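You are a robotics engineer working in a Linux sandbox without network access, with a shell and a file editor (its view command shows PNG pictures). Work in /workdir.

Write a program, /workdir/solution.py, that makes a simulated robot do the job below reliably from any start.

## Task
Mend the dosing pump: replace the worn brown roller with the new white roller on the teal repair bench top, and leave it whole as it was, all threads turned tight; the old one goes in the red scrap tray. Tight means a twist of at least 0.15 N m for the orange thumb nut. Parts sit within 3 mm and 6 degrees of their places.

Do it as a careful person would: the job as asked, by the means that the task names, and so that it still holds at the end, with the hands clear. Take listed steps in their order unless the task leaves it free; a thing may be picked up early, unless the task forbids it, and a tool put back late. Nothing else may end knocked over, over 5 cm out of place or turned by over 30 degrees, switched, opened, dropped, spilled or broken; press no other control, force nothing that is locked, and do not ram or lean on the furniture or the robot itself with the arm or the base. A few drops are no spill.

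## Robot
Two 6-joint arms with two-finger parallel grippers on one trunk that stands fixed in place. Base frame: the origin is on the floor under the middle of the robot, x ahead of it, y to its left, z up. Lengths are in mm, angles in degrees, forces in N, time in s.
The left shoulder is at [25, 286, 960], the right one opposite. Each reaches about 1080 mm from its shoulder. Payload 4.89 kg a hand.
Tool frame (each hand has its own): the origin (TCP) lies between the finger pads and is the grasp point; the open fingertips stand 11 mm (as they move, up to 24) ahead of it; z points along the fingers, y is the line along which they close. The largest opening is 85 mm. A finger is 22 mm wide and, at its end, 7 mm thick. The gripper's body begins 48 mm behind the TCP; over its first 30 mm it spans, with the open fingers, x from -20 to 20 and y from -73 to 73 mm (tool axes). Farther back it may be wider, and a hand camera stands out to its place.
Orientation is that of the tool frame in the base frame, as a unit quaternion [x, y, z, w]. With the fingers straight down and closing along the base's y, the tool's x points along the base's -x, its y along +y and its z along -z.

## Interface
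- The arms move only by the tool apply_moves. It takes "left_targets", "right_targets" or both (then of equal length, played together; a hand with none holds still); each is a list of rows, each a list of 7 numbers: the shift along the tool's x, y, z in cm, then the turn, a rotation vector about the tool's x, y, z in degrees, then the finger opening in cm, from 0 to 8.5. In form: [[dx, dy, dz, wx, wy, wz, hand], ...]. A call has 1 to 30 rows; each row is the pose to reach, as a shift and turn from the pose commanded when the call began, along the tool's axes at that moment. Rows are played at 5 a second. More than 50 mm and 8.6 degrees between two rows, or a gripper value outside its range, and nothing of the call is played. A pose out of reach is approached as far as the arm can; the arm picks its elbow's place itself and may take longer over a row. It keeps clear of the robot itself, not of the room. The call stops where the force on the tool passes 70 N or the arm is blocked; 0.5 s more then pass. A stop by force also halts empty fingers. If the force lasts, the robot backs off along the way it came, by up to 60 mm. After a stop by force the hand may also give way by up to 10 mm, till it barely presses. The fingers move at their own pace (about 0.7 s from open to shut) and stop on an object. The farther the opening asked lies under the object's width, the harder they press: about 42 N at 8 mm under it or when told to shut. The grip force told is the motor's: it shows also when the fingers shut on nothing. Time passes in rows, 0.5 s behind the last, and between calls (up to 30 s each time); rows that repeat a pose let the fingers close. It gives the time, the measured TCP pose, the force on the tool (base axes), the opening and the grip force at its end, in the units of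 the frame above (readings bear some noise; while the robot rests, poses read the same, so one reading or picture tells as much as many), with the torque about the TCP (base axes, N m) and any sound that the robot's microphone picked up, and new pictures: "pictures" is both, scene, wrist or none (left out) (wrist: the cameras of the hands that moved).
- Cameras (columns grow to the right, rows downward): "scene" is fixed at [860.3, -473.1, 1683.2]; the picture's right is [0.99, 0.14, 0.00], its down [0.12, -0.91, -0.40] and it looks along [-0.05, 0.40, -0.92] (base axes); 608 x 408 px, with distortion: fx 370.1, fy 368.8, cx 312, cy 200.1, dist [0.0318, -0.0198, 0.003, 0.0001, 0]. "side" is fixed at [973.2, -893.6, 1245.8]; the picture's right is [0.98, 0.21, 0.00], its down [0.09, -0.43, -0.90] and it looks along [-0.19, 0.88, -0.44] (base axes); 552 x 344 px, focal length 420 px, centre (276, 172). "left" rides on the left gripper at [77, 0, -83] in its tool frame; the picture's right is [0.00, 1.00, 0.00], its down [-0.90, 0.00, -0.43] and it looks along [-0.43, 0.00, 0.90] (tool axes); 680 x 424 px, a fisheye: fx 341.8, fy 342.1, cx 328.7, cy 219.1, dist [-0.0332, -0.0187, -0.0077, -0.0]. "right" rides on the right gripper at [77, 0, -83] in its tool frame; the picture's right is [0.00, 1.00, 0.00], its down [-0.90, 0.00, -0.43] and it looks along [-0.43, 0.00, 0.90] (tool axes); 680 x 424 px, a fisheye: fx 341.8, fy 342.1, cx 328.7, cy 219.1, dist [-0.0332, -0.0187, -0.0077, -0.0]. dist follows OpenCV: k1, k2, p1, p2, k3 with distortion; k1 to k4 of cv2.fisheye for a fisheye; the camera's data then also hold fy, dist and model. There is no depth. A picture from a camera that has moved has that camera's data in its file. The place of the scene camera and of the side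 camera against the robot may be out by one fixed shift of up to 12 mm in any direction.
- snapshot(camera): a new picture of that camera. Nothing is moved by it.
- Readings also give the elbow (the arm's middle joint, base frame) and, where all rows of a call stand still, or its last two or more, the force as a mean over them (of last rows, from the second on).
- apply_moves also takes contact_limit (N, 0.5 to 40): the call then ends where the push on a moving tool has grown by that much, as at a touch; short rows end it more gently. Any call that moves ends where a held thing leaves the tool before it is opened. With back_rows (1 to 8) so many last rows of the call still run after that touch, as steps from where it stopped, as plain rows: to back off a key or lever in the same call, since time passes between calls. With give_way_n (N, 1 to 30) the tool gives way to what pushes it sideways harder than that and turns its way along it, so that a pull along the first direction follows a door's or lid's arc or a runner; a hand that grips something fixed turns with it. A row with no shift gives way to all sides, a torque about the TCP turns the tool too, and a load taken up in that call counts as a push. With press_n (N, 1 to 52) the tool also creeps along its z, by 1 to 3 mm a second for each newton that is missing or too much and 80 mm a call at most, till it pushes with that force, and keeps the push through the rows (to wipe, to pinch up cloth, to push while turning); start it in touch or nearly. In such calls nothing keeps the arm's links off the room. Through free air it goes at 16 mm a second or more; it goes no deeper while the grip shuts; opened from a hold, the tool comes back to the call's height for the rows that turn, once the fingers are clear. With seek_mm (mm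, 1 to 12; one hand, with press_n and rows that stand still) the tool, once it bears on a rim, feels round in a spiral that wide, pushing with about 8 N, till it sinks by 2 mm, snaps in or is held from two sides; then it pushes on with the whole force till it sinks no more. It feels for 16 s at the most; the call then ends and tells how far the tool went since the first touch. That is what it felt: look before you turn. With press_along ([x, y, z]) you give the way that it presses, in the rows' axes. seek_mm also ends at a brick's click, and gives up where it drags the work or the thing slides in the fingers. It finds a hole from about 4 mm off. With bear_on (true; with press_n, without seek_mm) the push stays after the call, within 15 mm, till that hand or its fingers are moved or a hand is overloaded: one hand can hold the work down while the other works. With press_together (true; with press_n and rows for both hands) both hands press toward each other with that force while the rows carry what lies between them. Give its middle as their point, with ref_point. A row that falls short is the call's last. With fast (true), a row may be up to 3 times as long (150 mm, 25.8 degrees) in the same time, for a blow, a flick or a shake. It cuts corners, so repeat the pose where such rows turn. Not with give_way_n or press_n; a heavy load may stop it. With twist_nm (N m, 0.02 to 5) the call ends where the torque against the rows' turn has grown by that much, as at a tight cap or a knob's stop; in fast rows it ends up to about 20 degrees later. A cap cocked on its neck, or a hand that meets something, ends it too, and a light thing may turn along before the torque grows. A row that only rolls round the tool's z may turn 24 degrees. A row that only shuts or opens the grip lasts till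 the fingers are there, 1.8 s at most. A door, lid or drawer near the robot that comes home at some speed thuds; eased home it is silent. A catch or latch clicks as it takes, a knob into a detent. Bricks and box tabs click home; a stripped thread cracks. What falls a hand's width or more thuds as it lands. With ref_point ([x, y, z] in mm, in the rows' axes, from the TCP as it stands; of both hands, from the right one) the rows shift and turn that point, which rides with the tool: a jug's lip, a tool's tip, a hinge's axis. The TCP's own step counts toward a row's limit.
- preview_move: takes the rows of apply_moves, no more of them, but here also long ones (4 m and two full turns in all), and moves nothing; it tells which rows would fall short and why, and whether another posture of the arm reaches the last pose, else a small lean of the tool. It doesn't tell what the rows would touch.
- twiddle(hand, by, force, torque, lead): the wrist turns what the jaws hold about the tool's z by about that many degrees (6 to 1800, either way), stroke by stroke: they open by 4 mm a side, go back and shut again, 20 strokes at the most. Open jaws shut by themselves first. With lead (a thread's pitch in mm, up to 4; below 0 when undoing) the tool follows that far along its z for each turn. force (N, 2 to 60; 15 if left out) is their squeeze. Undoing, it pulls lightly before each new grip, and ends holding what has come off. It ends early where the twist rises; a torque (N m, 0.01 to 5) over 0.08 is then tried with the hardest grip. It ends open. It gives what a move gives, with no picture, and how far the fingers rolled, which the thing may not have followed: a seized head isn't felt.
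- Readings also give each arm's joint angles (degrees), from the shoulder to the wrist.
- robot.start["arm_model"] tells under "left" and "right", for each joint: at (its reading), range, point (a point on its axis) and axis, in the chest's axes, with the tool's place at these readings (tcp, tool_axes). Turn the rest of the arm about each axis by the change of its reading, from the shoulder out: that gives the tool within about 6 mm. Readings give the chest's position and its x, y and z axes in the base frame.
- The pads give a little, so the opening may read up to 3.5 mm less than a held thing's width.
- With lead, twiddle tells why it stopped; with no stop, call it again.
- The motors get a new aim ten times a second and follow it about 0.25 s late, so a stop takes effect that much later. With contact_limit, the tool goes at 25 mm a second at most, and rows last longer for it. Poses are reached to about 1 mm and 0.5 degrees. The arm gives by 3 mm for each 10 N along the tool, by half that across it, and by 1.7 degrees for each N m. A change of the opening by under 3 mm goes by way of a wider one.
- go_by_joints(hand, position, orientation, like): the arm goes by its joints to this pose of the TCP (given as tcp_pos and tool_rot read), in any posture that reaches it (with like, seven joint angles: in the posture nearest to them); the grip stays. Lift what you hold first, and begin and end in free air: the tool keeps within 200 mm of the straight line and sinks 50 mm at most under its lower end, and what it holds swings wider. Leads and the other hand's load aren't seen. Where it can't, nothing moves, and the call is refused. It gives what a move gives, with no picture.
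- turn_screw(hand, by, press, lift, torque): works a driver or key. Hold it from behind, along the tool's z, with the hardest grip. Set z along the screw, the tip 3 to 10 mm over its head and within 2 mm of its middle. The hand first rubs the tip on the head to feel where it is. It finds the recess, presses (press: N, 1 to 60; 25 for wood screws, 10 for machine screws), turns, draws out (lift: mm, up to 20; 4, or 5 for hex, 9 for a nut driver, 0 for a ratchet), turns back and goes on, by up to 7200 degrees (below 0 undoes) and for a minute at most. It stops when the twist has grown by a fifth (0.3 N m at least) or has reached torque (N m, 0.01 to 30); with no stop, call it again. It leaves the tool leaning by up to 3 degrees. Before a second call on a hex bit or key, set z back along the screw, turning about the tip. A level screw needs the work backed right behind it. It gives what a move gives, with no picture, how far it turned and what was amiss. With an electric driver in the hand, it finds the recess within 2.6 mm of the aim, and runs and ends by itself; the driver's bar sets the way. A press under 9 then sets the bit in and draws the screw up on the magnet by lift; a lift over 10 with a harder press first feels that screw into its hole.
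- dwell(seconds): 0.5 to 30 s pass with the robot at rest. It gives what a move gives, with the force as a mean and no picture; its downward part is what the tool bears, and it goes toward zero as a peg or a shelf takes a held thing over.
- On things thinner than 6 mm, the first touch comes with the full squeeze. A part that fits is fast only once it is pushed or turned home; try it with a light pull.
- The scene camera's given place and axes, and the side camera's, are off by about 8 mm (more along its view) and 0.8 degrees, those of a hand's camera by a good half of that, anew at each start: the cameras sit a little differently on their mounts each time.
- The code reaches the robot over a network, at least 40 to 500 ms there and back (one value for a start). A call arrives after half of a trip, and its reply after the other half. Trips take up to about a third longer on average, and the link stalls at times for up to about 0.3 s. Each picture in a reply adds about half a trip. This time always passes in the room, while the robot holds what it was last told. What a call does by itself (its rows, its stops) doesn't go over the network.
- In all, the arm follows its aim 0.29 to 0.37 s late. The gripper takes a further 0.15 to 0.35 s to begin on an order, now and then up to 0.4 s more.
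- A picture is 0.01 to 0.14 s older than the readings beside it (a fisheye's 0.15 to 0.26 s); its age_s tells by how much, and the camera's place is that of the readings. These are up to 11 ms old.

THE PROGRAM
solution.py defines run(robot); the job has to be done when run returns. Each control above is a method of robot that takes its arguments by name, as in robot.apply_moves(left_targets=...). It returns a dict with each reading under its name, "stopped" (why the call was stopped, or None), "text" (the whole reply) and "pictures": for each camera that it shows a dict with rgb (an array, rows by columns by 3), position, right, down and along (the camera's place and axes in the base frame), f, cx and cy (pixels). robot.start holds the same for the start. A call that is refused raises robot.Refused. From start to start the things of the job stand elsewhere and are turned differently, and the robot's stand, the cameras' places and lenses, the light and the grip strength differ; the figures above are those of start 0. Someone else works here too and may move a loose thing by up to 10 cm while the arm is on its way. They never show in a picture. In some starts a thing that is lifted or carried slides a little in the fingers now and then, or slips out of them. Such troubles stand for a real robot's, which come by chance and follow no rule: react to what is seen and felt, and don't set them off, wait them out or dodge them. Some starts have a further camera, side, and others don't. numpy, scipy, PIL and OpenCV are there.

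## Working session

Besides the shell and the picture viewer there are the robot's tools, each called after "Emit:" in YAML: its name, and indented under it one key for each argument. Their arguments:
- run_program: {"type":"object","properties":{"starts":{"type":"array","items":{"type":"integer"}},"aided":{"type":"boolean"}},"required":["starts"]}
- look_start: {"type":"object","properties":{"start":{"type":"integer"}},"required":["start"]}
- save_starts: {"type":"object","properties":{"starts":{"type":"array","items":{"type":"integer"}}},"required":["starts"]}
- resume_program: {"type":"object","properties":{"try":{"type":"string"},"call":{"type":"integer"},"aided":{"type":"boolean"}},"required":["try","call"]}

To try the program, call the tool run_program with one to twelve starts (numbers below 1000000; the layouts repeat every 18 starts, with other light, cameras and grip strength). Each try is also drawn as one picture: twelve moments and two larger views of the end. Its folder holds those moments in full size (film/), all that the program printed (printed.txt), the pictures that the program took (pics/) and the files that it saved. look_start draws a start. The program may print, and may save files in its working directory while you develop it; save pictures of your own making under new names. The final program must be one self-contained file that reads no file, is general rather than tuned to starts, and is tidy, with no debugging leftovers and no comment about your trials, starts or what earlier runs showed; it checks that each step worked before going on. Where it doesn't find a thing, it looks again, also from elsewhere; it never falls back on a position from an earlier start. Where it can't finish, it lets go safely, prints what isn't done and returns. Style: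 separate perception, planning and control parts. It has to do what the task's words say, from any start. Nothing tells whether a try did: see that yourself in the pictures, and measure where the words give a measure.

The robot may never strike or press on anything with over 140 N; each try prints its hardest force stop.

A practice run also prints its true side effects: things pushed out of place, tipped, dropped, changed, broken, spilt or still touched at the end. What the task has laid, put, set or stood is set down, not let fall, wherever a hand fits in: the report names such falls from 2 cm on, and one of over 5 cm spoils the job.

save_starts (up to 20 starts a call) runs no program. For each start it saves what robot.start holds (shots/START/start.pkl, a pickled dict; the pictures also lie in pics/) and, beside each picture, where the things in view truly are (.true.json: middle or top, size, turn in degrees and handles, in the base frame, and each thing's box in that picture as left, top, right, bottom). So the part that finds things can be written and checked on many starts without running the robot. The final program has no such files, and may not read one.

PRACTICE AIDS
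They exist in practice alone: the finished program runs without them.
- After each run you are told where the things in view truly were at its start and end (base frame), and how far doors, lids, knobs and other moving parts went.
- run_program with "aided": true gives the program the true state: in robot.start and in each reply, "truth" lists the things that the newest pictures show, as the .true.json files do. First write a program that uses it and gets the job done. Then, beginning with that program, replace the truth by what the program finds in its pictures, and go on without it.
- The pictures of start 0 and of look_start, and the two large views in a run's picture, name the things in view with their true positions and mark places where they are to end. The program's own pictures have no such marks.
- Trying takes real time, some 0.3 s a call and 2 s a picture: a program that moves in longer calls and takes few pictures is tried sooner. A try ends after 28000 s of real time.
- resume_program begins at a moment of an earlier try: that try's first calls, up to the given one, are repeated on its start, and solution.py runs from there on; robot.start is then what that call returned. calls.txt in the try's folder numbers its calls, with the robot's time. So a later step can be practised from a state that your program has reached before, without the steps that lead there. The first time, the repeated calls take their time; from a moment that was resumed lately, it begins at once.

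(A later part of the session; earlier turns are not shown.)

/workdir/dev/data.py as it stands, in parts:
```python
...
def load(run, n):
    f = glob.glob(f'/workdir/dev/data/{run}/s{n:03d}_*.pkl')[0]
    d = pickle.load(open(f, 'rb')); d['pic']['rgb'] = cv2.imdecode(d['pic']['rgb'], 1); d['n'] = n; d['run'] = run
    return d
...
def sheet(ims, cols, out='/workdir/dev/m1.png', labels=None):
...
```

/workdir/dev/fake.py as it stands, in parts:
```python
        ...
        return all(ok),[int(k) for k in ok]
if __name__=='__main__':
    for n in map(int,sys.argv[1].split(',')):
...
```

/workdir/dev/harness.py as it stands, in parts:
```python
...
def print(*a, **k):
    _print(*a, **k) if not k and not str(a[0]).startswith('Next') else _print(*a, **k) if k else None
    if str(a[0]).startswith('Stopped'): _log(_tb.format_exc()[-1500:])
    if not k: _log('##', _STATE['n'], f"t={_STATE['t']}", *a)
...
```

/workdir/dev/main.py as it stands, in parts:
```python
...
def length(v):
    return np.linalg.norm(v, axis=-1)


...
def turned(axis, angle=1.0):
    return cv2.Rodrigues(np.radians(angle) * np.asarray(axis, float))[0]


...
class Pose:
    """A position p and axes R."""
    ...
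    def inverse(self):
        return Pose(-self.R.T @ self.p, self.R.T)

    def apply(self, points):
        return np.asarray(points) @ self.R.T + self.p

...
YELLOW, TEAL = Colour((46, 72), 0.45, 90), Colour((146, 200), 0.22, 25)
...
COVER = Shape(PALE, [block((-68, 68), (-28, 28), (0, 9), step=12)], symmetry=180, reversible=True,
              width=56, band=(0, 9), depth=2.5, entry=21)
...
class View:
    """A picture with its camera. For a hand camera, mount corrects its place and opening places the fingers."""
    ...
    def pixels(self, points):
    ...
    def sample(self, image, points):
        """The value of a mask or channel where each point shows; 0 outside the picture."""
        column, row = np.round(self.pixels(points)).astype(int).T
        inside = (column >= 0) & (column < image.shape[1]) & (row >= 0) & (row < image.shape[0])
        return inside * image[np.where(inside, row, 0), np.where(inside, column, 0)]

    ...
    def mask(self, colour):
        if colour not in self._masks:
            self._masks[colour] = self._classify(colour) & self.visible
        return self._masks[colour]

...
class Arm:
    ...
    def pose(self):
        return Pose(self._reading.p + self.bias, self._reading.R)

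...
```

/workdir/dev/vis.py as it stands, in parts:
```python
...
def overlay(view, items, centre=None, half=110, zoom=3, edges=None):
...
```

Emit:
run_program:
  starts: [2001,2006,2011,2016]

```text
start 2001: the program ran to its end; ended at 692 s after 350 calls; force stops 0; side effects: none; picture: runs/020_start2001/film.png
truly, at the start (base frame, mm): white roller middle [661.0, -53.0, 753.0], turned 33.0 degrees; blue rotor disc middle [886.0, -151.0, 809.0], turned -45.0 degrees; clear pump cover middle [886.0, -151.0, 810.0], turned -45.0 degrees; orange thumb nut middle [846.0, -111.0, 822.0], turned -45.0 degrees; orange thumb nut middle [926.0, -190.0, 822.0], turned -45.0 degrees; worn brown roller middle [873.0, -164.0, 786.0], turned -45.0 degrees; scrap top [997.0, -240.0, 744.0], turned 44.0 degrees; dosing pump middle [903.0, -134.0, 783.0], turned -45.0 degrees
truly, at the end (base frame, mm): white roller middle [873.0, -164.0, 786.0], turned 35.0 degrees; white roller middle [881.0, -132.0, 786.0], turned -45.0 degrees; blue rotor disc middle [886.0, -150.0, 809.0], turned -46.0 degrees; clear pump cover middle [886.0, -151.0, 810.0], turned -45.0 degrees; orange thumb nut middle [846.0, -111.0, 822.0], turned 108.0 degrees; orange thumb nut middle [925.0, -190.0, 822.0], turned 114.0 degrees; worn brown roller middle [995.0, -243.0, 757.0], turned 71.0 degrees; scrap top [997.0, -240.0, 744.0], turned 44.0 degrees; dosing pump middle [902.0, -134.0, 783.0], turned -45.0 degrees; red scrap tray middle [997.0, -240.0, 753.0], turned 44.0 degrees
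The pump is mended.

start 2006: the program ran to its end; ended at 876 s after 378 calls; force stops 0; side effects: none; picture: runs/020_start2006/film.png
truly, at the start (base frame, mm): white roller middle [738.0, -116.0, 753.0], turned -123.0 degrees; white roller middle [881.0, -132.0, 786.0], turned -45.0 degrees; blue rotor disc middle [886.0, -151.0, 809.0], turned -45.0 degrees; clear pump cover middle [886.0, -151.0, 810.0], turned -45.0 degrees; orange thumb nut middle [846.0, -111.0, 822.0], turned -45.0 degrees; orange thumb nut middle [926.0, -190.0, 822.0], turned -45.0 degrees; worn brown roller middle [873.0, -164.0, 786.0], turned -45.0 degrees; scrap top [1056.0, -278.0, 744.0], turned -45.0 degrees
truly, at the end (base frame, mm): white roller middle [872.0, -164.0, 786.0], turned -129.0 degrees; white roller middle [880.0, -132.0, 786.0], turned -45.0 degrees; blue rotor disc middle [886.0, -150.0, 809.0], turned -45.0 degrees; clear pump cover middle [885.0, -150.0, 810.0], turned -45.0 degrees; orange thumb nut middle [846.0, -111.0, 822.0], turned 94.0 degrees; orange thumb nut middle [925.0, -190.0, 822.0], turned 111.0 degrees; worn brown roller middle [1045.0, -283.0, 757.0], turned 68.0 degrees; scrap top [1056.0, -278.0, 744.0], turned -45.0 degrees; dosing pump middle [902.0, -134.0, 783.0], turned -45.0 degrees
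Trying again: the rotor disc was not where it had been.
The pump is mended.

start 2011: the program ran to its end; ended at 713 s after 359 calls; force stops 0; side effects: none; picture: runs/020_start2011/film.png
truly, at the start (base frame, mm): white roller middle [744.0, -100.0, 753.0], turned 100.0 degrees; white roller middle [881.0, -132.0, 786.0], turned -45.0 degrees; blue rotor disc middle [886.0, -151.0, 809.0], turned -45.0 degrees; clear pump cover middle [886.0, -151.0, 810.0], turned -45.0 degrees; orange thumb nut middle [846.0, -111.0, 822.0], turned -45.0 degrees; orange thumb nut middle [926.0, -190.0, 822.0], turned -45.0 degrees; worn brown roller middle [873.0, -164.0, 786.0], turned -45.0 degrees; scrap top [1056.0, -278.0, 744.0], turned -45.0 degrees
truly, at the end (base frame, mm): white roller middle [872.0, -165.0, 786.0], turned 102.0 degrees; white roller middle [881.0, -132.0, 786.0], turned -45.0 degrees; blue rotor disc middle [886.0, -150.0, 809.0], turned -45.0 degrees; clear pump cover middle [886.0, -151.0, 810.0], turned -45.0 degrees; orange thumb nut middle [846.0, -111.0, 822.0], turned 91.0 degrees; orange thumb nut middle [925.0, -191.0, 822.0], turned 116.0 degrees; worn brown roller middle [1044.0, -282.0, 757.0], turned 70.0 degrees; scrap top [1056.0, -278.0, 744.0], turned -45.0 degrees; dosing pump middle [902.0, -134.0, 783.0], turned -45.0 degrees
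The pump is mended.

start 2016: the program ran to its end; ended at 570 s after 283 calls; force stops 0; side effects: none; picture: runs/020_start2016/film.png
truly, at the start (base frame, mm): white roller middle [714.0, -9.0, 753.0], turned -55.0 degrees; white roller middle [904.0, -156.0, 786.0], turned -45.0 degrees; blue rotor disc middle [886.0, -151.0, 809.0], turned -45.0 degrees; clear pump cover middle [886.0, -151.0, 810.0], turned -45.0 degrees; orange thumb nut middle [846.0, -111.0, 822.0], turned -45.0 degrees; orange thumb nut middle [926.0, -190.0, 822.0], turned -45.0 degrees; worn brown roller middle [873.0, -164.0, 786.0], turned -45.0 degrees; scrap top [1056.0, -278.0, 744.0], turned -45.0 degrees
truly, at the end (base frame, mm): white roller middle [872.0, -164.0, 786.0], turned -60.0 degrees; white roller middle [904.0, -156.0, 786.0], turned -45.0 degrees; white roller middle [881.0, -132.0, 786.0], turned -45.0 degrees; blue rotor disc middle [886.0, -150.0, 809.0], turned -46.0 degrees; clear pump cover middle [824.0, -218.0, 744.0], turned -45.0 degrees; orange thumb nut middle [773.0, -81.0, 747.0], turned -17.0 degrees; orange thumb nut middle [889.0, -311.0, 747.0], turned 6.0 degrees; worn brown roller middle [1053.0, -288.0, 757.0], turned -82.0 degrees; scrap top [1056.0, -278.0, 744.0], turned -45.0 degrees; dosing pump middle [902.0, -134.0, 783.0], turned -45.0 degrees
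Trying again: the cover slipped out of the fingers.
Trying again: the cover slipped out of the fingers.
Trying again: the cover could not be gripped.
Stopped, because there is no way to grip the cover. Not done: fit the cover; fit and tighten the left thumb nut; fit and tighten the right thumb nut.
```

View /workdir/runs/020_start2016/film.png

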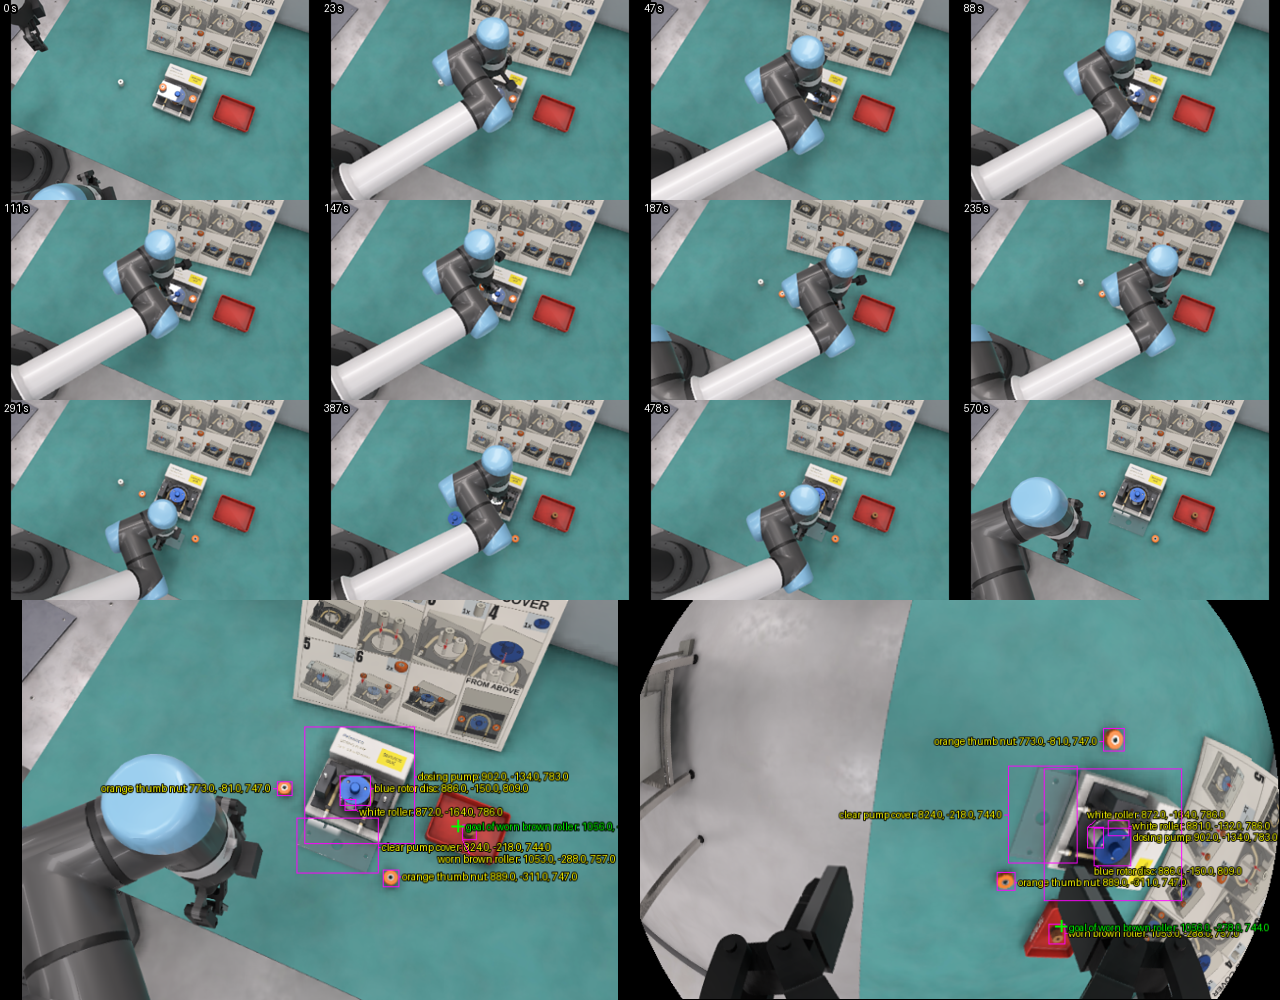

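```bash
cd /workdir; ls runs/020_start2016 runs/020_start2016/pics | head -80 | tr '\n' ' '; echo; tail -75 runs/020_start2016/calls.txt | cut -c1-200; cat dev/data.py dev/vis.py
```

```text
runs/020_start2016: calls.txt film film.png pics printed.txt solution.py  runs/020_start2016/pics: 000_left.json 000_left.png 000_right.json 000_right.png 000_scene.json 000_scene.png 000_side.json 000_side.png 002_scene.json 002_scene.png 006_right.json 006_right.png 010_right.json 010_right.png 013_right.json 013_right.png 017_right.json 017_right.png 021_right.json 021_right.png 026_right.json 026_right.png 030_right.json 030_right.png 034_right.json 034_right.png 038_right.json 038_right.png 042_right.json 042_right.png 046_right.json 046_right.png 096_right.json 096_right.png 100_right.json 100_right.png 145_right.json 145_right.png 148_right.json 148_right.png 162_right.json 162_right.png 165_right.json 165_right.png 168_right.json 168_right.png 181_right.json 181_right.png 185_right.json 185_right.png 188_right.json 188_right.png 197_right.json 197_right.png 203_right.json 203_right.png 206_right.json 206_right.png 213_right.json 213_right.png 216_right.json 216_right.png 219_right.json 219_right.png 230_right.json 230_right.png 236_right.json 236_right.png 240_right.json 240_right.png 243_right.json 
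209 421.0 s apply_moves
210 422.4 s apply_moves
211 423.6 s dwell
212 423.7 s snapshot
213 428.9 s apply_moves
214 430.0 s dwell
215 430.2 s snapshot
216 432.1 s apply_moves
217 433.2 s apply_moves
218 434.4 s apply_moves
219 436.6 s apply_moves
220 437.7 s dwell
221 437.9 s snapshot
222 440.2 s apply_moves
223 441.4 s dwell
224 441.5 s snapshot
225 444.8 s apply_moves
226 450.4 s apply_moves
227 451.5 s dwell
228 451.6 s snapshot
229 455.5 s apply_moves
230 456.6 s dwell
231 456.8 s snapshot
232 462.7 s apply_moves
233 463.8 s dwell
234 464.0 s snapshot
235 467.8 s apply_moves
236 469.0 s dwell
237 469.1 s snapshot
238 477.7 s apply_moves
239 478.9 s dwell
240 479.0 s snapshot
241 481.0 s apply_moves
242 482.2 s apply_moves
243 483.4 s apply_moves
244 485.6 s apply_moves
245 486.7 s dwell
246 486.8 s snapshot
247 489.2 s apply_moves
248 490.3 s dwell
249 490.4 s snapshot
250 493.6 s apply_moves
251 498.2 s apply_moves
252 504.4 s apply_moves
253 506.0 s apply_moves
254 508.0 s apply_moves
255 509.1 s dwell
256 509.3 s snapshot
257 513.2 s apply_moves
258 514.4 s dwell
259 514.5 s snapshot
260 520.5 s apply_moves
261 521.7 s dwell
262 521.9 s snapshot
263 526.0 s apply_moves
264 527.2 s dwell
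265 527.3 s snapshot
266 538.8 s apply_moves
267 540.4 s apply_moves
268 541.5 s dwell
269 541.7 s snapshot
270 543.5 s apply_moves
271 544.7 s apply_moves
272 545.8 s apply_moves
273 547.2 s apply_moves
274 548.8 s apply_moves
275 550.1 s apply_moves
276 555.5 s apply_moves
277 556.7 s dwell
278 556.9 s snapshot
279 560.7 s apply_moves
280 561.9 s dwell
281 562.0 s snapshot
282 565.5 s apply_moves
283 569.5 s apply_moves
import pickle, glob, cv2, numpy as np
def load(run, n):
    f = glob.glob(f'/workdir/dev/data/{run}/s{n:03d}_*.pkl')[0]
    d = pickle.load(open(f, 'rb')); d['pic']['rgb'] = cv2.imdecode(d['pic']['rgb'], 1); d['n'] = n; d['run'] = run
    return d
def find(run, tag):
    return [load(run, int(f.split('/')[-1][1:4])) for f in sorted(glob.glob(f'/workdir/dev/data/{run}/s???_{tag}.pkl'))]
def sheet(ims, cols, out='/workdir/dev/m1.png', labels=None):
    ims = [np.ascontiguousarray(i) for i in ims]
    if labels:
        for i, l in zip(ims, labels): cv2.putText(i, str(l), (3, 12), 0, 0.42, (255, 255, 0), 1)
    h = max(i.shape[0] for i in ims); w = max(i.shape[1] for i in ims)
    ims = [cv2.copyMakeBorder(i, 0, h - i.shape[0], 0, w - i.shape[1], 0) for i in ims]
    while len(ims) % cols: ims.append(ims[0] * 0)
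    cv2.imwrite(out, np.vstack([np.hstack(ims[i:i + cols]) for i in range(0, len(ims), cols)])[..., ::-1])
from main import *
def overlay(view, items, centre=None, half=110, zoom=3, edges=None):
    im = np.clip(view.rgb,0,255).astype(np.uint8)
    h,w = im.shape[:2]
    if centre is None: centre = view.pixels(items[0][1].apply(items[0][0].middle))[0]
    x0,y0 = int(np.clip(centre[0]-half,0,w-2*half)), int(np.clip(centre[1]-half,0,max(h-2*half,0)))
    big = cv2.resize(im[y0:y0+2*half, x0:x0+2*half], None, fx=zoom, fy=zoom, interpolation=cv2.INTER_CUBIC)
    to = lambda p: np.round(((p-[x0,y0])+0.5)*zoom-0.5).astype(np.int32)
    for it in items:
        shape,pose=it[:2]; col=it[2] if len(it)>2 else (255,0,255)
        for s in [*shape.solids,*shape.holes]:
            cv2.polylines(big,[cv2.convexHull(to(view.pixels(pose.apply(s))))],True,col,1)
    if edges:
        for p in to(view.pixels(view.pose.apply(view.edges(edges)[:,0]*100))): cv2.circle(big,tuple(int(a) for a in p),1,(255,255,0),-1)
    return big[::-1,::-1]
```

```bash
cd /workdir/dev; grep -h -E "INJECTED|LANDED|Trying|Stopped" data/r19_4*/log.txt | cut -c1-150; ls data/r19_45 data/r19_42 | tr '\n' ' '; cat > y2.py <<'E'
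from data import *; from vis import *
ims=[];lab=[]
for run,n in (('r19_45',131),('r19_45',134),('r19_45',138),('r19_45',141)):
    d=load(run,n); v=View(d['pic'],d['mount'],d['w'])
    pump=Pose(*d['pump'])
    c=v.pixels(pump.apply((0,-30,60)))[0]
    im=overlay(v,[],centre=c,half=170,zoom=2)
    ims.append(im); lab.append((run,n))
sheet(ims,2,labels=lab)
E
python y2.py
```

```text
## 128 t=294.2 INJECTED drop of cover at [3.7, -61.1, 89.9] width 0.0
## 128 t=294.2 Trying again: the cover slipped out of the fingers.
## 131 t=301.0 LANDED clear pump cover [1.0, -119.0, 4.0] tilt 180 yaw 7
## 155 t=343.1 INJECTED drop of cover at [0.2, -19.6, 109.0] width 0.2
## 155 t=343.1 Trying again: the cover slipped out of the fingers.
## 164 t=368.1 LANDED clear pump cover [4.0, -39.0, 63.0] tilt 144 yaw 0
## 170 t=378.1 Trying again: the cover could not be gripped.
## 185 t=412.1 Trying again: the cover did not go down onto its seat.
## 185 t=412.1 Stopped, because there is no way to grip the cover. Not done: drill.
## 125 t=291.3 Trying again: the cover slipped out of the fingers.
## 139 t=325.2 INJECTED drop of cover at [1.2, -38.6, 98.0] width 0.0
## 139 t=325.2 Trying again: the cover slipped out of the fingers.
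## 142 t=332.4 LANDED clear pump cover [-5.0, -102.0, 4.0] tilt 0 yaw -4
## 151 t=351.1 Stopped, because there is no way to grip the cover. Not done: drill.
## 127 t=324.6 INJECTED drop of cover at [4.2, -55.5, 90.7] width 0.0
## 127 t=324.6 Trying again: the cover slipped out of the fingers.
## 130 t=332.0 LANDED clear pump cover [2.0, -89.0, 5.0] tilt 0 yaw 1
## 139 t=352.3 Stopped, because there is no way to grip the cover. Not done: drill.
## 128 t=287.4 INJECTED drop of cover at [1.1, -26.0, 105.1] width 0.1
## 128 t=287.4 Trying again: the cover slipped out of the fingers.
## 131 t=294.3 LANDED clear pump cover [3.0, -33.0, 67.0] tilt 44 yaw 0
## 200 t=429.8 Stopped, because the cover is nowhere to be seen. Not done: drill.
data/r19_42: log.txt s002_scene.pkl s005_right.pkl s008_right.pkl s011_right.pkl s014_right.pkl s017_right.pkl s021_right.pkl s024_right.pkl s027_right.pkl s031_right.pkl s034_right.pkl s037_right.pkl s075_right.pkl s079_right.pkl s117_right.pkl s120_right.pkl s131_right.pkl s134_right.pkl s137_right.pkl s140_right.pkl s143_right.pkl s149_right.pkl s152_right.pkl s164_right.pkl s176_right.pkl s179_right.pkl s182_right.pkl s185_right.pkl  data/r19_45: log.txt s002_scene.pkl s005_right.pkl s008_right.pkl s011_right.pkl s014_right.pkl s017_right.pkl s021_right.pkl s024_right.pkl s027_right.pkl s031_right.pkl s034_right.pkl s037_right.pkl s075_right.pkl s079_right.pkl s117_right.pkl s120_right.pkl s131_right.pkl s134_right.pkl s135_scene.pkl s138_right.pkl s141_right.pkl s144_right.pkl s147_right.pkl s150_right.pkl s153_right.pkl s156_right.pkl s159_right.pkl s162_right.pkl s165_right.pkl s168_right.pkl s171_right.pkl s174_right.pkl s177_right.pkl s181_right.pkl s184_right.pkl s187_right.pkl s190_right.pkl s194_right.pkl s197_right.pkl s200_right.pkl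 
```

View /workdir/dev/m1.png

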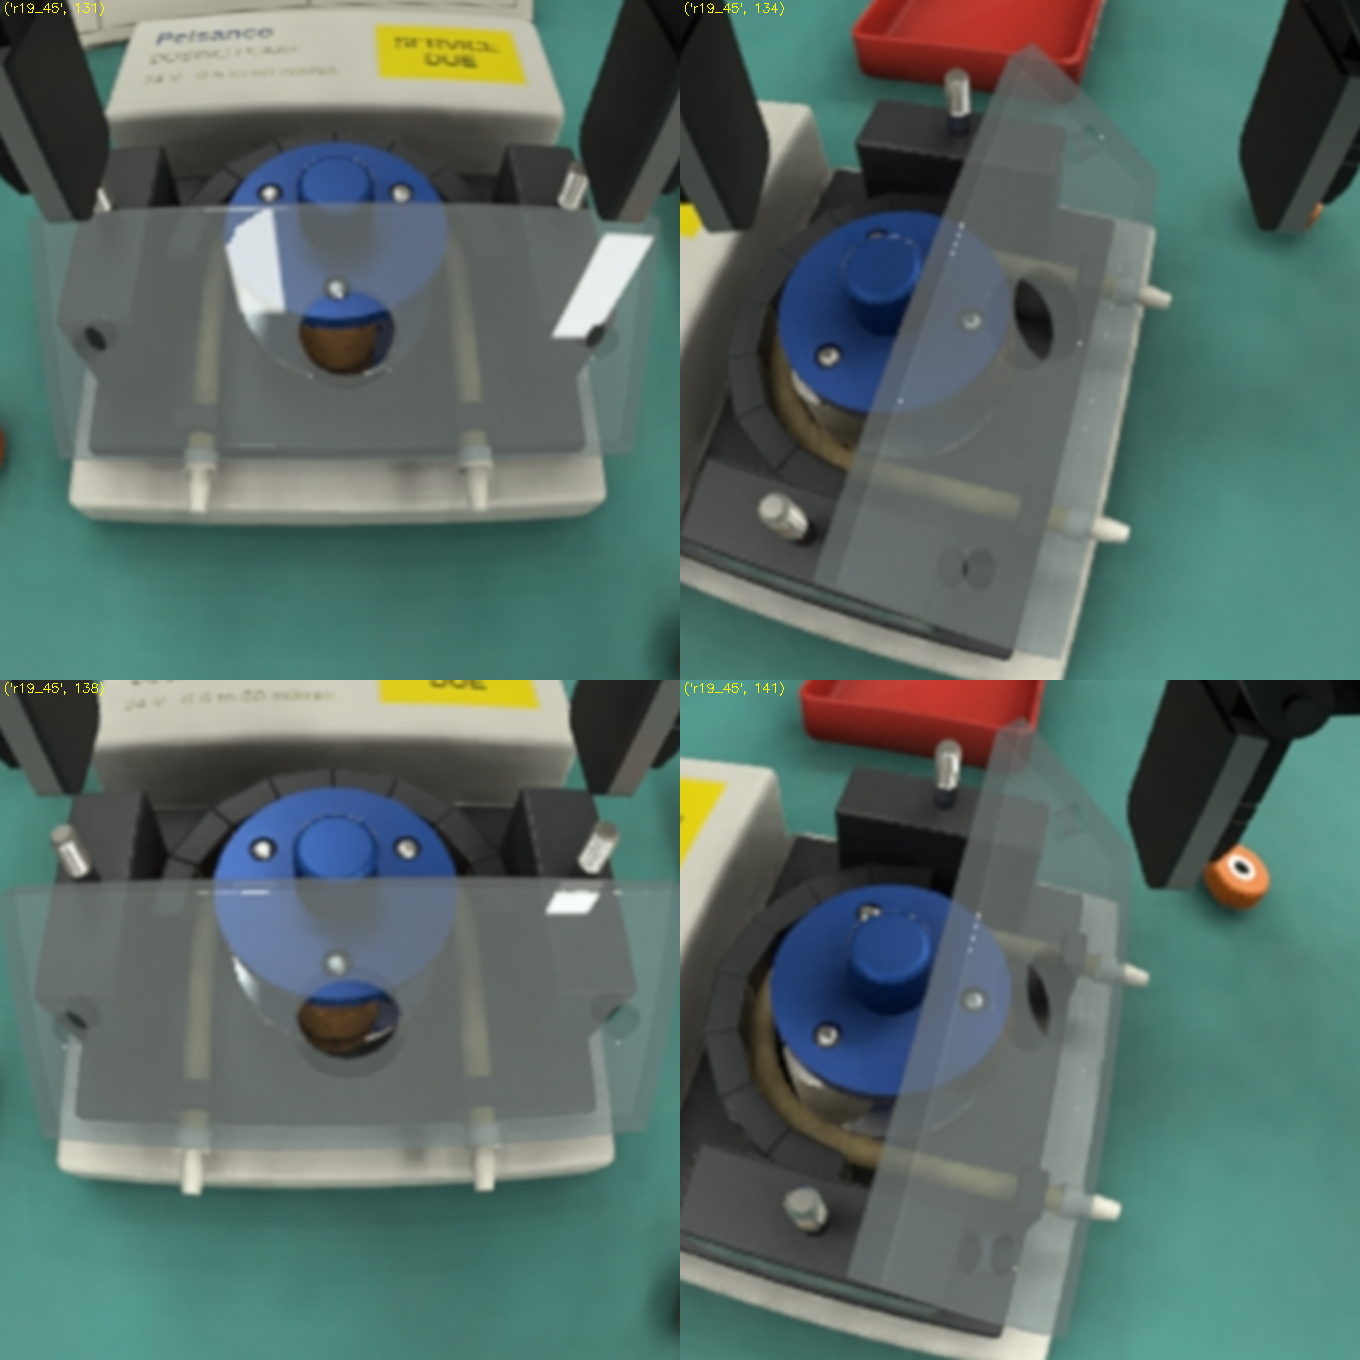

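```bash
cd /workdir/dev; cat > y3.py <<'E'
from data import *; from vis import *
d=load('r19_45',131)
for t in d['truth']: print(t)
d=load('r19_42',164)
print([t for t in d['truth'] if 'cover' in t['name']])
ims=[];lab=[]
for run,n in (('r19_45',131),('r19_45',134),('r19_42',164),('r19_42',176),('r18_1000',117),('r18_1013',31)):
    try: d=load(run,n)
    except Exception: print('no',run,n); continue
    v=View(d['pic'],d['mount'],d['w'])
    im=(np.log(v.rgb.min(2)+10)-3)/2.5*255
    ims.append(np.dstack([np.clip(im,0,255).astype(np.uint8)]*3)[::-1,::-1]); lab.append((run,n))
sheet(ims,2,labels=lab)
E
python y3.py | cut -c1-420; cat ed.py; sed -n 1,200p fake.py | head -150
```

```text
{'name': 'white roller', 'centre': [874.0, 19.0, 753.0], 'size': [20.0, 19.0, 26.0], 'yaw': 30.0, 'tilt': 0, 'foot_top_z': [740.0, 766.0]}
{'name': 'blue rotor disc', 'centre': [886.0, -151.0, 809.0], 'size': [54.0, 53.0, 20.0], 'yaw': -45.0, 'tilt': 0, 'foot_top_z': [799.0, 819.0]}
{'name': 'clear pump cover', 'centre': [864.0, -176.0, 807.0], 'size': [136.0, 56.0, 9.0], 'yaw': -45.0, 'tilt': 44, 'foot_top_z': [784.0, 830.0]}
{'name': 'orange thumb nut', 'centre': [773.0, -94.0, 747.0], 'size': [26.0, 25.0, 15.0], 'yaw': -21.0, 'tilt': 0, 'foot_top_z': [740.0, 755.0]}
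{'name': 'orange thumb nut', 'centre': [889.0, -310.0, 747.0], 'size': [26.0, 25.0, 15.0], 'yaw': 20.0, 'tilt': 0, 'foot_top_z': [740.0, 755.0]}
{'name': 'worn brown roller', 'centre': [873.0, -164.0, 786.0], 'size': [20.0, 19.0, 26.0], 'yaw': -45.0, 'tilt': 0, 'foot_top_z': [773.0, 799.0]}
{'name': 'scrap', 'top': [1056.0, -278.0, 744.0], 'size': [124.0, 94.0], 'yaw': -45.0}
{'name': 'dosing pump', 'centre': [903.0, -134.0, 783.0], 'size': [150.0, 177.0, 86.0], 'yaw': -45.0, 'tilt': 0, 'foot_top_z': [740.0, 826.0]}
{'name': 'red scrap tray', 'centre': [1056.0, -278.0, 753.0], 'size': [130.0, 100.0, 26.0], 'yaw': -45.0, 'tilt': 0, 'foot_top_z': [740.0, 766.0]}
{'name': 'leaflet', 'centre': [986.0, 117.0, 873.0], 'size': [420.0, 193.0, 265.0], 'yaw': -41.0, 'tilt': 0, 'foot_top_z': [740.0, 1005.0]}
[{'name': 'clear pump cover', 'centre': [862.0, -181.0, 803.0], 'size': [136.0, 56.0, 9.0], 'yaw': -45.0, 'tilt': 144, 'foot_top_z': [783.0, 823.0]}]
no r18_1000 117
no r18_1013 31
def sub(path, old, new, count=1):
    s=open(path).read()
    assert s.count(old)>=1, (path, old[:60])
    assert count!=1 or s.count(old)==1, (path, old[:60], s.count(old))
    open(path,'w').write(s.replace(old,new))
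def between(path, a, b, new):
    s=open(path).read(); i=s.index(a); j=s.index(b,i) if b else len(s)
    open(path,'w').write(s[:i]+new+s[j:])
S,P,L,C,J=[f'/workdir/dev/src/{n}.py' for n in ('1_shapes','2_perception','3_planning','4_control','5_job')]
"""Kinematic stand-in for the simulator: finds logic errors only."""
import pickle, json, glob, sys, time, numpy as np, cv2
import main
from main import *
class Refused(Exception): pass
TEAL=(85,165,165)
class Obj:
    def __init__(s,name,shape,pose,col): s.name,s.shape,s.pose,s.col=name,shape,pose,col; s.rise=None
class Fake:
    Refused=Refused
    def __init__(s,n,seed=0,drops=(),verbose=False):
        s.rng=np.random.default_rng(seed); s.verbose=verbose
        s.start=st=pickle.load(open(f'/workdir/shots/{n}/start.pkl','rb'))
        th=json.load(open(glob.glob(f'/workdir/shots/{n}/pics/*scene.true.json')[0]))['things']
        c=[x for x in th if x['name']=='blue rotor disc'][0]['centre']
        s.pump=P=Pose([c[0],c[1],740],turned(Z,-45))
        t=[x for x in th if x['name']=='scrap'][0]; s.tray=Pose([*t['top'][:2],740],turned(Z,t['yaw']))
        w=[x for x in th if x['name']=='white roller' and x['centre'][2]<770][0]['centre']
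        O=(240,140,50); W=(225,225,225)
        s.objs=[Obj('nut',NUT,P*Pose((k*56,0,74)),O) for k in (-1,1)]+[Obj('cover',COVER,P*Pose(65*Z),(130,150,155)),Obj('disc',DISC,P*Pose(59*Z),(50,80,190)),
            Obj('worn',ROLLER,P*Pose(PINS[0]+33*Z),(110,70,30)),Obj('w1',ROLLER,P*Pose(PINS[1]+33*Z),W),Obj('w2',ROLLER,P*Pose(PINS[2]+33*Z),W),Obj('white',ROLLER,Pose([w[0],w[1],740]),W)]
        for o in s.objs[:2]: o.rise=-20/360
        s.tool={k:Pose(st[k+'_tcp_pos'],Rotation.from_quat(st[k+'_tool_rot']).as_matrix()) for k in ('left','right')}
        s.kin=Kinematics(st,'right'); s.roll=st['right_joint angles'][-1]
        s.width=85.; s.load=None; s.t=0; s.calls=0; s.pics=0; s.mount=s.rng.normal(0,1,6)*[3,3,3,.3,.3,.3]; s.drops=list(drops); s.lifts=0; s.carried=0; s.warn={}; s.seeks=0
    def W(s,k):
        s.warn[k]=s.warn.get(k,0)+1
        if s.warn[k]==1: print('   !!',k,'call',s.calls,np.round(s.tool['right'].p))
    def reply(s,stopped=None):
        r={'stopped':stopped,'text':'','t':s.t}
        for k,T in s.tool.items():
            r[k+'_tcp_pos']=np.round(T.p,1).tolist(); r[k+'_tool_rot']=np.round(Rotation.from_matrix(T.R).as_quat(),3).tolist()
            r[k+'_width']=s.width if k=='right' else 85; r[k+'_joint angles']=[0]*6+[s.roll]; r[k+'_contact_force']=[0,0,0]; r[k+'_grasp_force']=0
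            r[k+'_torque']=[0,0,s.torque()+s.rng.normal(0,.03)]
        return r
    def torque(s): return max(0,-s.load.rise*360*.013) if s.load and s.load.rise is not None else 0
    def dwell(s,seconds): s.t+=seconds; s.calls+=1; return s.reply()
    def seats(s,o):
        P=s.pump
        if o.shape is NUT: return [(P*Pose((k*56,0,80))).p for k in (-1,1)]
        if o.shape is COVER: return [(P*Pose(65*Z)).p]
        if o.shape is DISC: return [(P*Pose(59*Z)).p]
        return [(P*Pose(PINS[0]+33*Z)).p]
    def ground(s,pts,skip=()):
        """height of true world under points"""
        h=np.full(len(pts),740.)
        sol=[s.pump.apply(x) for x in PUMP.bulk+PIN_SOLIDS]+[s.tray.apply(x) for x in TRAY_BULK]+[o.pose.apply(x) for o in s.objs if o not in skip for x in o.shape.bulk]
        lo,hi=pts.min(0),pts.max(0)
        for x in sol:
            if (x[:,:2].max(0)<lo[:2]).any() or (x[:,:2].min(0)>hi[:2]).any() or x[:,2].max()<lo[2]-3: continue
            H=x[cv2.convexHull(x[:,:2].astype(np.float32),returnPoints=False)[:,0],:2]
            nrm=unit((np.roll(H,-1,0)-H)[:,::-1]*(1,-1)); ins=(pts[:,:2]@nrm.T-(H*nrm).sum(1)).max(1)<0
            h[ins]=np.maximum(h[ins],x[:,2].max())
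        return h
    def pen(s,T,tol=.9):
        """penetration of hand and load"""
        near=[o for o in s.objs if o is s.load]
        pts=T.apply(np.vstack([*finger_solids(round(s.width)),HAND_BODY])); d=(s.ground(pts,near)-pts[:,2]).max()
        o=s.load
        if o and o.rise is None:
            pose=T*s.held; q=pose.apply(o.shape.points)
            seat=min(s.seats(o),key=lambda p:length((p-pose.p)[:2])); e=length((seat-pose.p)[:2])
            if e<tol and pose.tilt<4 or (pose.p[2]<seat[2]+o.shape.entry-6*(o.shape is NUT)-1.5 and e<2): d=max(d,seat[2]-pose.p[2])
            elif e<5: d=max(d,seat[2]+o.shape.entry-6*(o.shape is NUT)-pose.p[2])
            else: d=max(d,(s.ground(q,near)-q[:,2]).max())
        return d
    def set_grip(s,g):
        T=s.tool['right']
        if s.load and g>s.gw:
            o=s.load; s.load=None
            if o.rise is None: s.settle(o)
        if not s.load and g<s.width:
            for o in s.objs:
                h=T.inverse()*o.pose; b=h.apply(np.outer(np.linspace(*o.shape.band,9),Z))
                if g<o.shape.width<s.width+1 and ((abs(b[:,0])<11)&(b[:,2]<fingertip(o.shape.width))&(b[:,2]>-14)&(abs(b[:,1])<(s.width-o.shape.width)/2+1)).any():
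                    dy=h.apply(np.mean(o.shape.band)*Z)[1]
                    if abs(dy)>1.2: s.W(f'off-centre grip {o.name}')
                    if o.rise is None: h.p[1]-=dy; o.pose=T*h; s.lifts+=1; s.carried=0
                    s.load,s.held,s.gw=o,h,o.shape.width; break
            else:
                for o in s.objs:
                    h=T.inverse()*o.pose; q=h.apply(o.shape.points); q=q[(abs(q[:,0])<11)&(q[:,2]<fingertip(s.width))&(q[:,2]>-14)]
                    if o.rise is None and len(q)>4 and abs(q[:,1]).max()<s.width/2+1 and g<np.ptp(q[:,1]):
                        h.p[1]-=(q[:,1].max()+q[:,1].min())/2; o.pose=T*h; s.lifts+=1; s.carried=0; s.load,s.held,s.gw=o,h,np.ptp(q[:,1]); print('   pinched',o.name,round(s.gw)); break
        s.width=s.gw-.5 if s.load else g
    def settle(s,o,attitude=None):
        if attitude is not None: o.pose=Pose(o.pose.p+np.r_[s.rng.normal(0,15,2),0],turned(Z,s.rng.uniform(0,360))@turned(Y,attitude))
        seat=min(s.seats(o),key=lambda p:length((p-o.pose.p)[:2]))
        if length((seat-o.pose.p)[:2])<1.2 and o.pose.tilt<5: z=o.pose.p[2]-seat[2]
        else:
            t=o.pose.tilt; k=min((0,90,180),key=lambda a:abs(a-t)); mid=o.pose.apply(o.shape.middle)
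            R=turned(unit(np.cross(Z,o.pose.axis)),k-t)@o.pose.R; o.pose=Pose(mid-R@o.shape.middle,R)
            q=o.pose.apply(o.shape.points); z=q[:,2].min()-s.ground(q*[1,1,0]+700*Z,[o]).max()
        if z>3 and attitude is None: s.W(f'fall {o.name} {z:.0f}')
        o.pose=o.pose.raised(-z)
    def apply_moves(s,left_targets=None,right_targets=None,contact_limit=None,twist_nm=None,press_n=None,seek_mm=None,press_along=None):
        s.calls+=1; side='left' if left_targets else 'right'; rows=np.array(left_targets or right_targets); T0=s.tool[side]
        if not 1<=len(rows)<=30: raise Refused(f'{len(rows)} rows')
        poses=[T0*Pose(r[:3]*10,turned(r[3:6])) for r in rows]
        for a,b in zip([T0,*poses],poses):
            rv=rotation_vector(a.R.T@b.R)
            if length(a.p-b.p)>50 or length(rv)>(24 if length(rv[:2])<.01 else 8.6): raise Refused(f'row too long {length(a.p-b.p):.0f} {rv}')
        if rows[:,6].max()>8.5 or rows[:,6].min()<0: raise Refused('grip')
        s.t+=.7+.2*len(rows)
        if side=='left': s.tool[side]=poses[-1]; return s.reply()
        if press_n and not seek_mm: return s.reply()
        if seek_mm:
            s.seeks+=1; s.t+=10; pose=T0*s.held; seat=min(s.seats(s.load),key=lambda p:length((p-pose.p)[:2]))
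            if length((seat-pose.p)[:2])<4.5: s.tool[side]=Pose(T0.p+seat-pose.p,T0.R); s.load.pose=s.tool[side]*s.held
            return s.reply('seek')
        for b,row in zip(poses,rows):
            s.set_grip(row[6]*10); a=s.tool[side]
            if not s.kin.reaches(b,720) and length(s.kin._wrist(b.p,b.axis)[0]-s.kin.shoulder)>s.kin.span-2: s.W('out of reach'); return s.reply()
            n=1+int(max(length(b.p-a.p)/(0.5 if contact_limit else 12),length(rotation_vector(a.R.T@b.R))/(3 if twist_nm else 30)))
            for k in range(1,n+1):
                T=a.toward(b,k/n); prev=s.tool[side]
                droll=wrapped(s.kin.roll(T)-s.kin.roll(prev))
                if abs(s.roll+droll)>175: s.W('roll limit'); return s.reply()
                o=s.load; dr=rotation_vector(prev.R.T@T.R)[2]
                if o and o.shape is NUT:
                    seat=min(s.seats(o),key=lambda p:length((p-o.pose.p)[:2]))
                    if o.rise is None and dr>1 and length(o.pose.p-seat)<1.5: o.rise=6
                    if o.rise is not None:
                        o.rise-=dr/360; o.pose=Pose(seat+(max(o.rise,0)-6)*Z,o.pose.R)
                        if o.rise>=6 and dr<0: o.rise=None; s.held=T.inverse()*o.pose; s.lifts+=1; s.carried=0
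                        elif o.rise<-.25: s.W('stripped')
                        elif (T*s.held).p[2]>o.pose.p[2]+1.3+0*o.rise and dr<1 and dr>-1:
                            if not contact_limit: s.W('pulled threaded nut')
                            return s.reply('contact')
                d=s.pen(T) if T.p[2]<900 else -1
                if d>(.6 if contact_limit else 2.5) and d>s.pen(prev)+.01 and T.p[2]<prev.p[2]+.3*length(T.p-prev.p):
                    if not contact_limit: s.W('collision')
                    return s.reply('contact')
                s.tool[side]=T; s.roll+=droll
                if o and o.rise is None:
                    o.pose=T*s.held; s.carried+=length(T.p-prev.p)
                    for dp in s.drops:
                        if dp[0]==s.lifts and s.carried>dp[1]:
                            s.drops.remove(dp); s.load=None; s.width=0; s.settle(o,dp[2]); print('   ** dropped',o.name,np.round(s.pump.inverse().apply(o.pose.p)),round(o.pose.tilt)); return s.reply('left the tool')
                if twist_nm and s.torque()>twist_nm: return s.reply('twist')
        T=s.tool[side]; s.tool[side]=T.nudged(s.rng.normal(0,1,6)*[.15,.15,.1,.03,.03,.03])
        if s.load and s.load.rise is None: s.load.pose=s.tool[side]*s.held
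        return s.reply()
    def snapshot(s,camera):
        s.pics+=1; s.calls+=1; pic=dict(s.start['pictures'][camera]); T=s.tool['right']
        if camera=='right':
            C=T*CAMERA_ON_HAND; pic.update(position=C.p,right=C.R[:,0],down=C.R[:,1],along=C.R[:,2])
        v=View(pic,s.mount if camera=='right' else np.zeros(6)); P=s.pump
        im=np.full((v.rgb.shape[0]*2,v.rgb.shape[1]*2,3),TEAL,np.uint8)
        def draw(pts,col):
```

View /workdir/dev/m1.png

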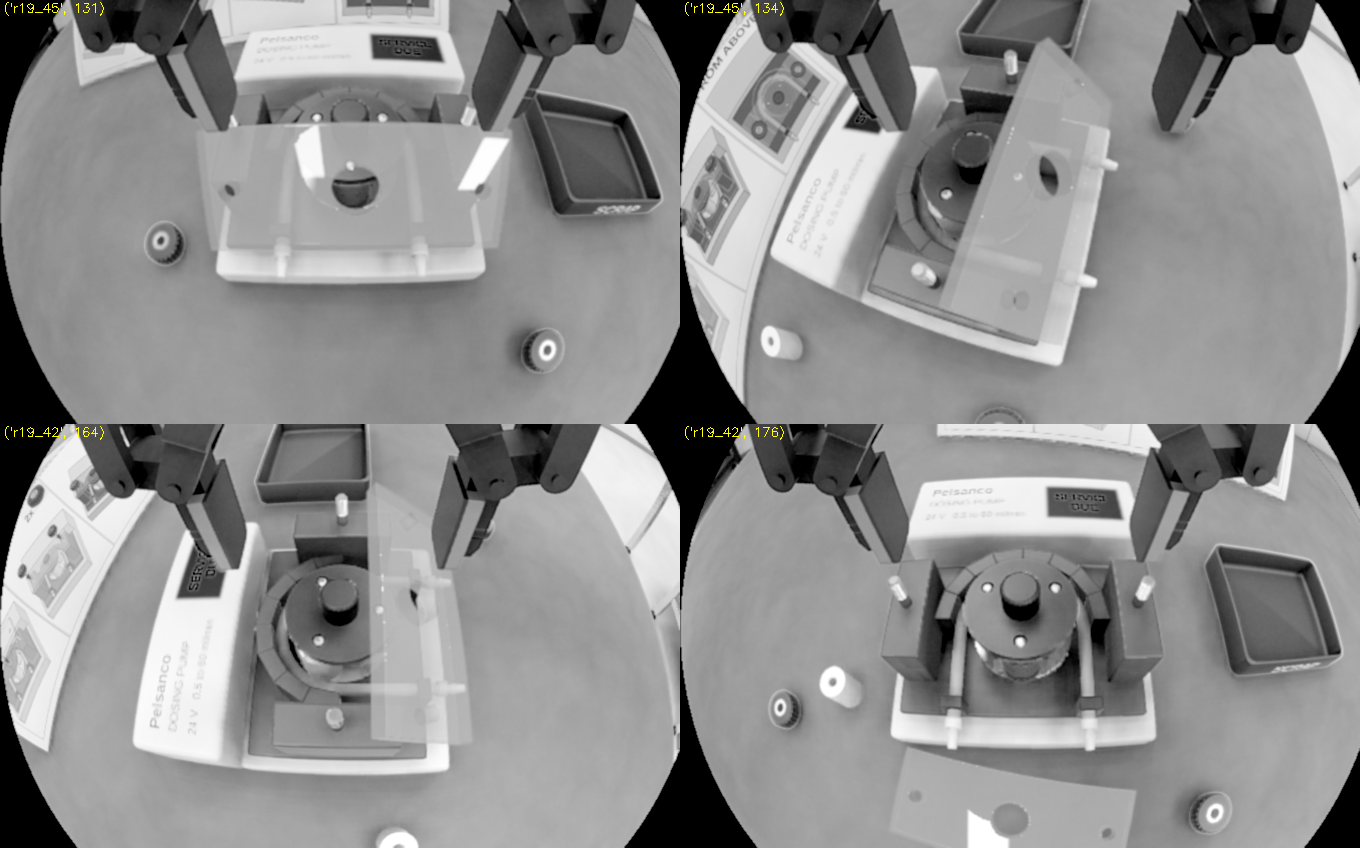

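```bash
cd /workdir/dev; cat > y4.py <<'E'
from data import *; from vis import *
import os
def cover_truth(d):
    t=[t for t in d['truth'] or [] if 'cover' in t['name']]
    if not t: return None
    t=t[0]; tilt=t['tilt'] if t['tilt']<90 else 180-t['tilt']
    R=turned(Z,t['yaw'])@turned(X,tilt)
    return Pose(np.array(t['centre'])-R@COVER.middle,R)
RIM=np.array([[x,s*28,0,0,s,0] for s in(-1,1) for x in np.linspace(-62,62,15)]+[[s*68,y,0,s,0,0] for s in(-1,1) for y in np.linspace(-22,22,6)],float)
def probes(pose,v,gap):
    c=pose.inverse().apply(v.pose.p); p,n=RIM[:,:3].copy(),RIM[:,3:]
    p[:,2]=9*((((c-p)*n).sum(1)>0)!=(c[2]>4.5))
    return [pose.apply(p+s*gap*n) for s in (-1,1)]
if __name__=='__main__':
  for run in sorted(os.listdir('data')):
    if not run.startswith(('r14','r18','r19')): continue
    A=[];B=[];T=[]
    for f in sorted(glob.glob(f'data/{run}/s*_right.pkl'))[4:]:
        d=load(run,int(f.split('/')[-1][1:4])); pose=cover_truth(d)
        if pose is None or not d['mount'].any() or d['w']<60: continue
        v=View(d['pic'],d['mount'],d['w']); i,o=probes(pose,v,2.0)
        ok=v.sample(v.visible,i)&v.sample(v.visible,o)
        ci,co=[np.array([v.sample(v.rgb[...,k],q) for k in range(3)]).T[ok] for q in (i,o)]
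        A.append(co);B.append(ci);T.append(np.median(v.rgb[v.mask(TEAL)],axis=0))
    A,B,T=np.vstack(A),np.vstack(B),np.median(T,axis=0)
    w=np.ones(len(A))
    for _ in range(30):
        M=np.c_[A.ravel(),np.tile(np.eye(3),(len(A),1))]; W=np.repeat(w,3)
        x=np.linalg.lstsq(M*W[:,None],B.ravel()*W,rcond=None)[0]; r=length(B-x[0]*A-x[1:]); w=1/np.sqrt(1+(r/6)**2)
    g=x[1:]/(1-x[0])
    print(run,len(A),'keep %.2f'%x[0],'g',g.round(),'teal',T.round(),'g/teal',(g/T).round(2),'g/tealG',(g/T[1]).round(2),'res',np.median(r).round(1))
E
python y4.py
```

```text
r14_34 184 keep 0.22 g [135. 163. 181.] teal [100. 181. 191.] g/teal [1.35 0.9  0.95] g/tealG [0.75 0.9  1.  ] res 15.4
r14_35 211 keep 0.32 g [148. 159. 162.] teal [111. 184. 177.] g/teal [1.33 0.86 0.92] g/tealG [0.8  0.86 0.88] res 7.5
r14_36 221 keep 0.33 g [109. 126. 126.] teal [ 81. 147. 137.] g/teal [1.34 0.86 0.92] g/tealG [0.74 0.86 0.86] res 7.0
r14_37 151 keep 0.28 g [138. 155. 157.] teal [100. 174. 166.] g/teal [1.37 0.89 0.95] g/tealG [0.79 0.89 0.9 ] res 6.5
r14_38 199 keep 0.44 g [130. 139. 146.] teal [ 89. 157. 153.] g/teal [1.46 0.88 0.95] g/tealG [0.83 0.88 0.93] res 8.7
r14_39 556 keep 0.37 g [113. 127. 129.] teal [ 86. 151. 144.] g/teal [1.31 0.84 0.89] g/tealG [0.75 0.84 0.85] res 9.1
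r14_40 182 keep 0.33 g [134. 141. 139.] teal [ 99. 160. 149.] g/teal [1.35 0.88 0.93] g/tealG [0.84 0.88 0.87] res 9.1
r14_41 346 keep 0.47 g [160. 164. 167.] teal [106. 179. 170.] g/teal [1.51 0.92 0.99] g/tealG [0.89 0.92 0.93] res 6.3
r18_1000 185 keep 0.37 g [173. 174. 164.] teal [120. 189. 167.] g/teal [1.44 0.92 0.98] g/tealG [0.91 0.92 0.87] res 12.2
r18_1013 176 keep 0.38 g [143. 159. 170.] teal [ 99. 176. 176.] g/teal [1.44 0.9  0.96] g/tealG [0.81 0.9  0.97] res 7.8
r18_1016 225 keep 0.29 g [121. 140. 154.] teal [ 89. 161. 166.] g/teal [1.36 0.87 0.93] g/tealG [0.76 0.87 0.96] res 12.4
r18_1027 226 keep 0.40 g [163. 169. 166.] teal [102. 168. 155.] g/teal [1.6  1.   1.07] g/tealG [0.97 1.   0.99] res 20.5
r18_1029 344 keep 0.31 g [175. 172. 164.] teal [132. 194. 175.] g/teal [1.32 0.89 0.94] g/tealG [0.9  0.89 0.84] res 10.9
r18_1031 173 keep 0.19 g [137. 147. 141.] teal [113. 178. 162.] g/teal [1.21 0.83 0.87] g/tealG [0.77 0.83 0.8 ] res 7.9
r18_1039 184 keep 0.37 g [103. 118. 131.] teal [ 70. 132. 137.] g/teal [1.46 0.89 0.96] g/tealG [0.78 0.89 0.99] res 8.2
r18_1050 358 keep 0.35 g [110. 125. 123.] teal [ 84. 146. 135.] g/teal [1.3  0.85 0.91] g/tealG [0.75 0.85 0.84] res 10.3
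r19_42 485 keep 0.34 g [117. 128. 134.] teal [ 83. 144. 141.] g/teal [1.4  0.89 0.95] g/tealG [0.81 0.89 0.93] res 9.9
r19_43 302 keep 0.30 g [127. 143. 141.] teal [ 89. 152. 142.] g/teal [1.42 0.94 0.99] g/tealG [0.84 0.94 0.93] res 9.5
r19_44 231 keep 0.39 g [149. 162. 164.] teal [110. 184. 175.] g/teal [1.35 0.88 0.94] g/tealG [0.81 0.88 0.89] res 17.4
r19_45 504 keep 0.32 g [101. 118. 114.] teal [ 78. 136. 125.] g/teal [1.31 0.86 0.92] g/tealG [0.74 0.86 0.84] res 16.8
```

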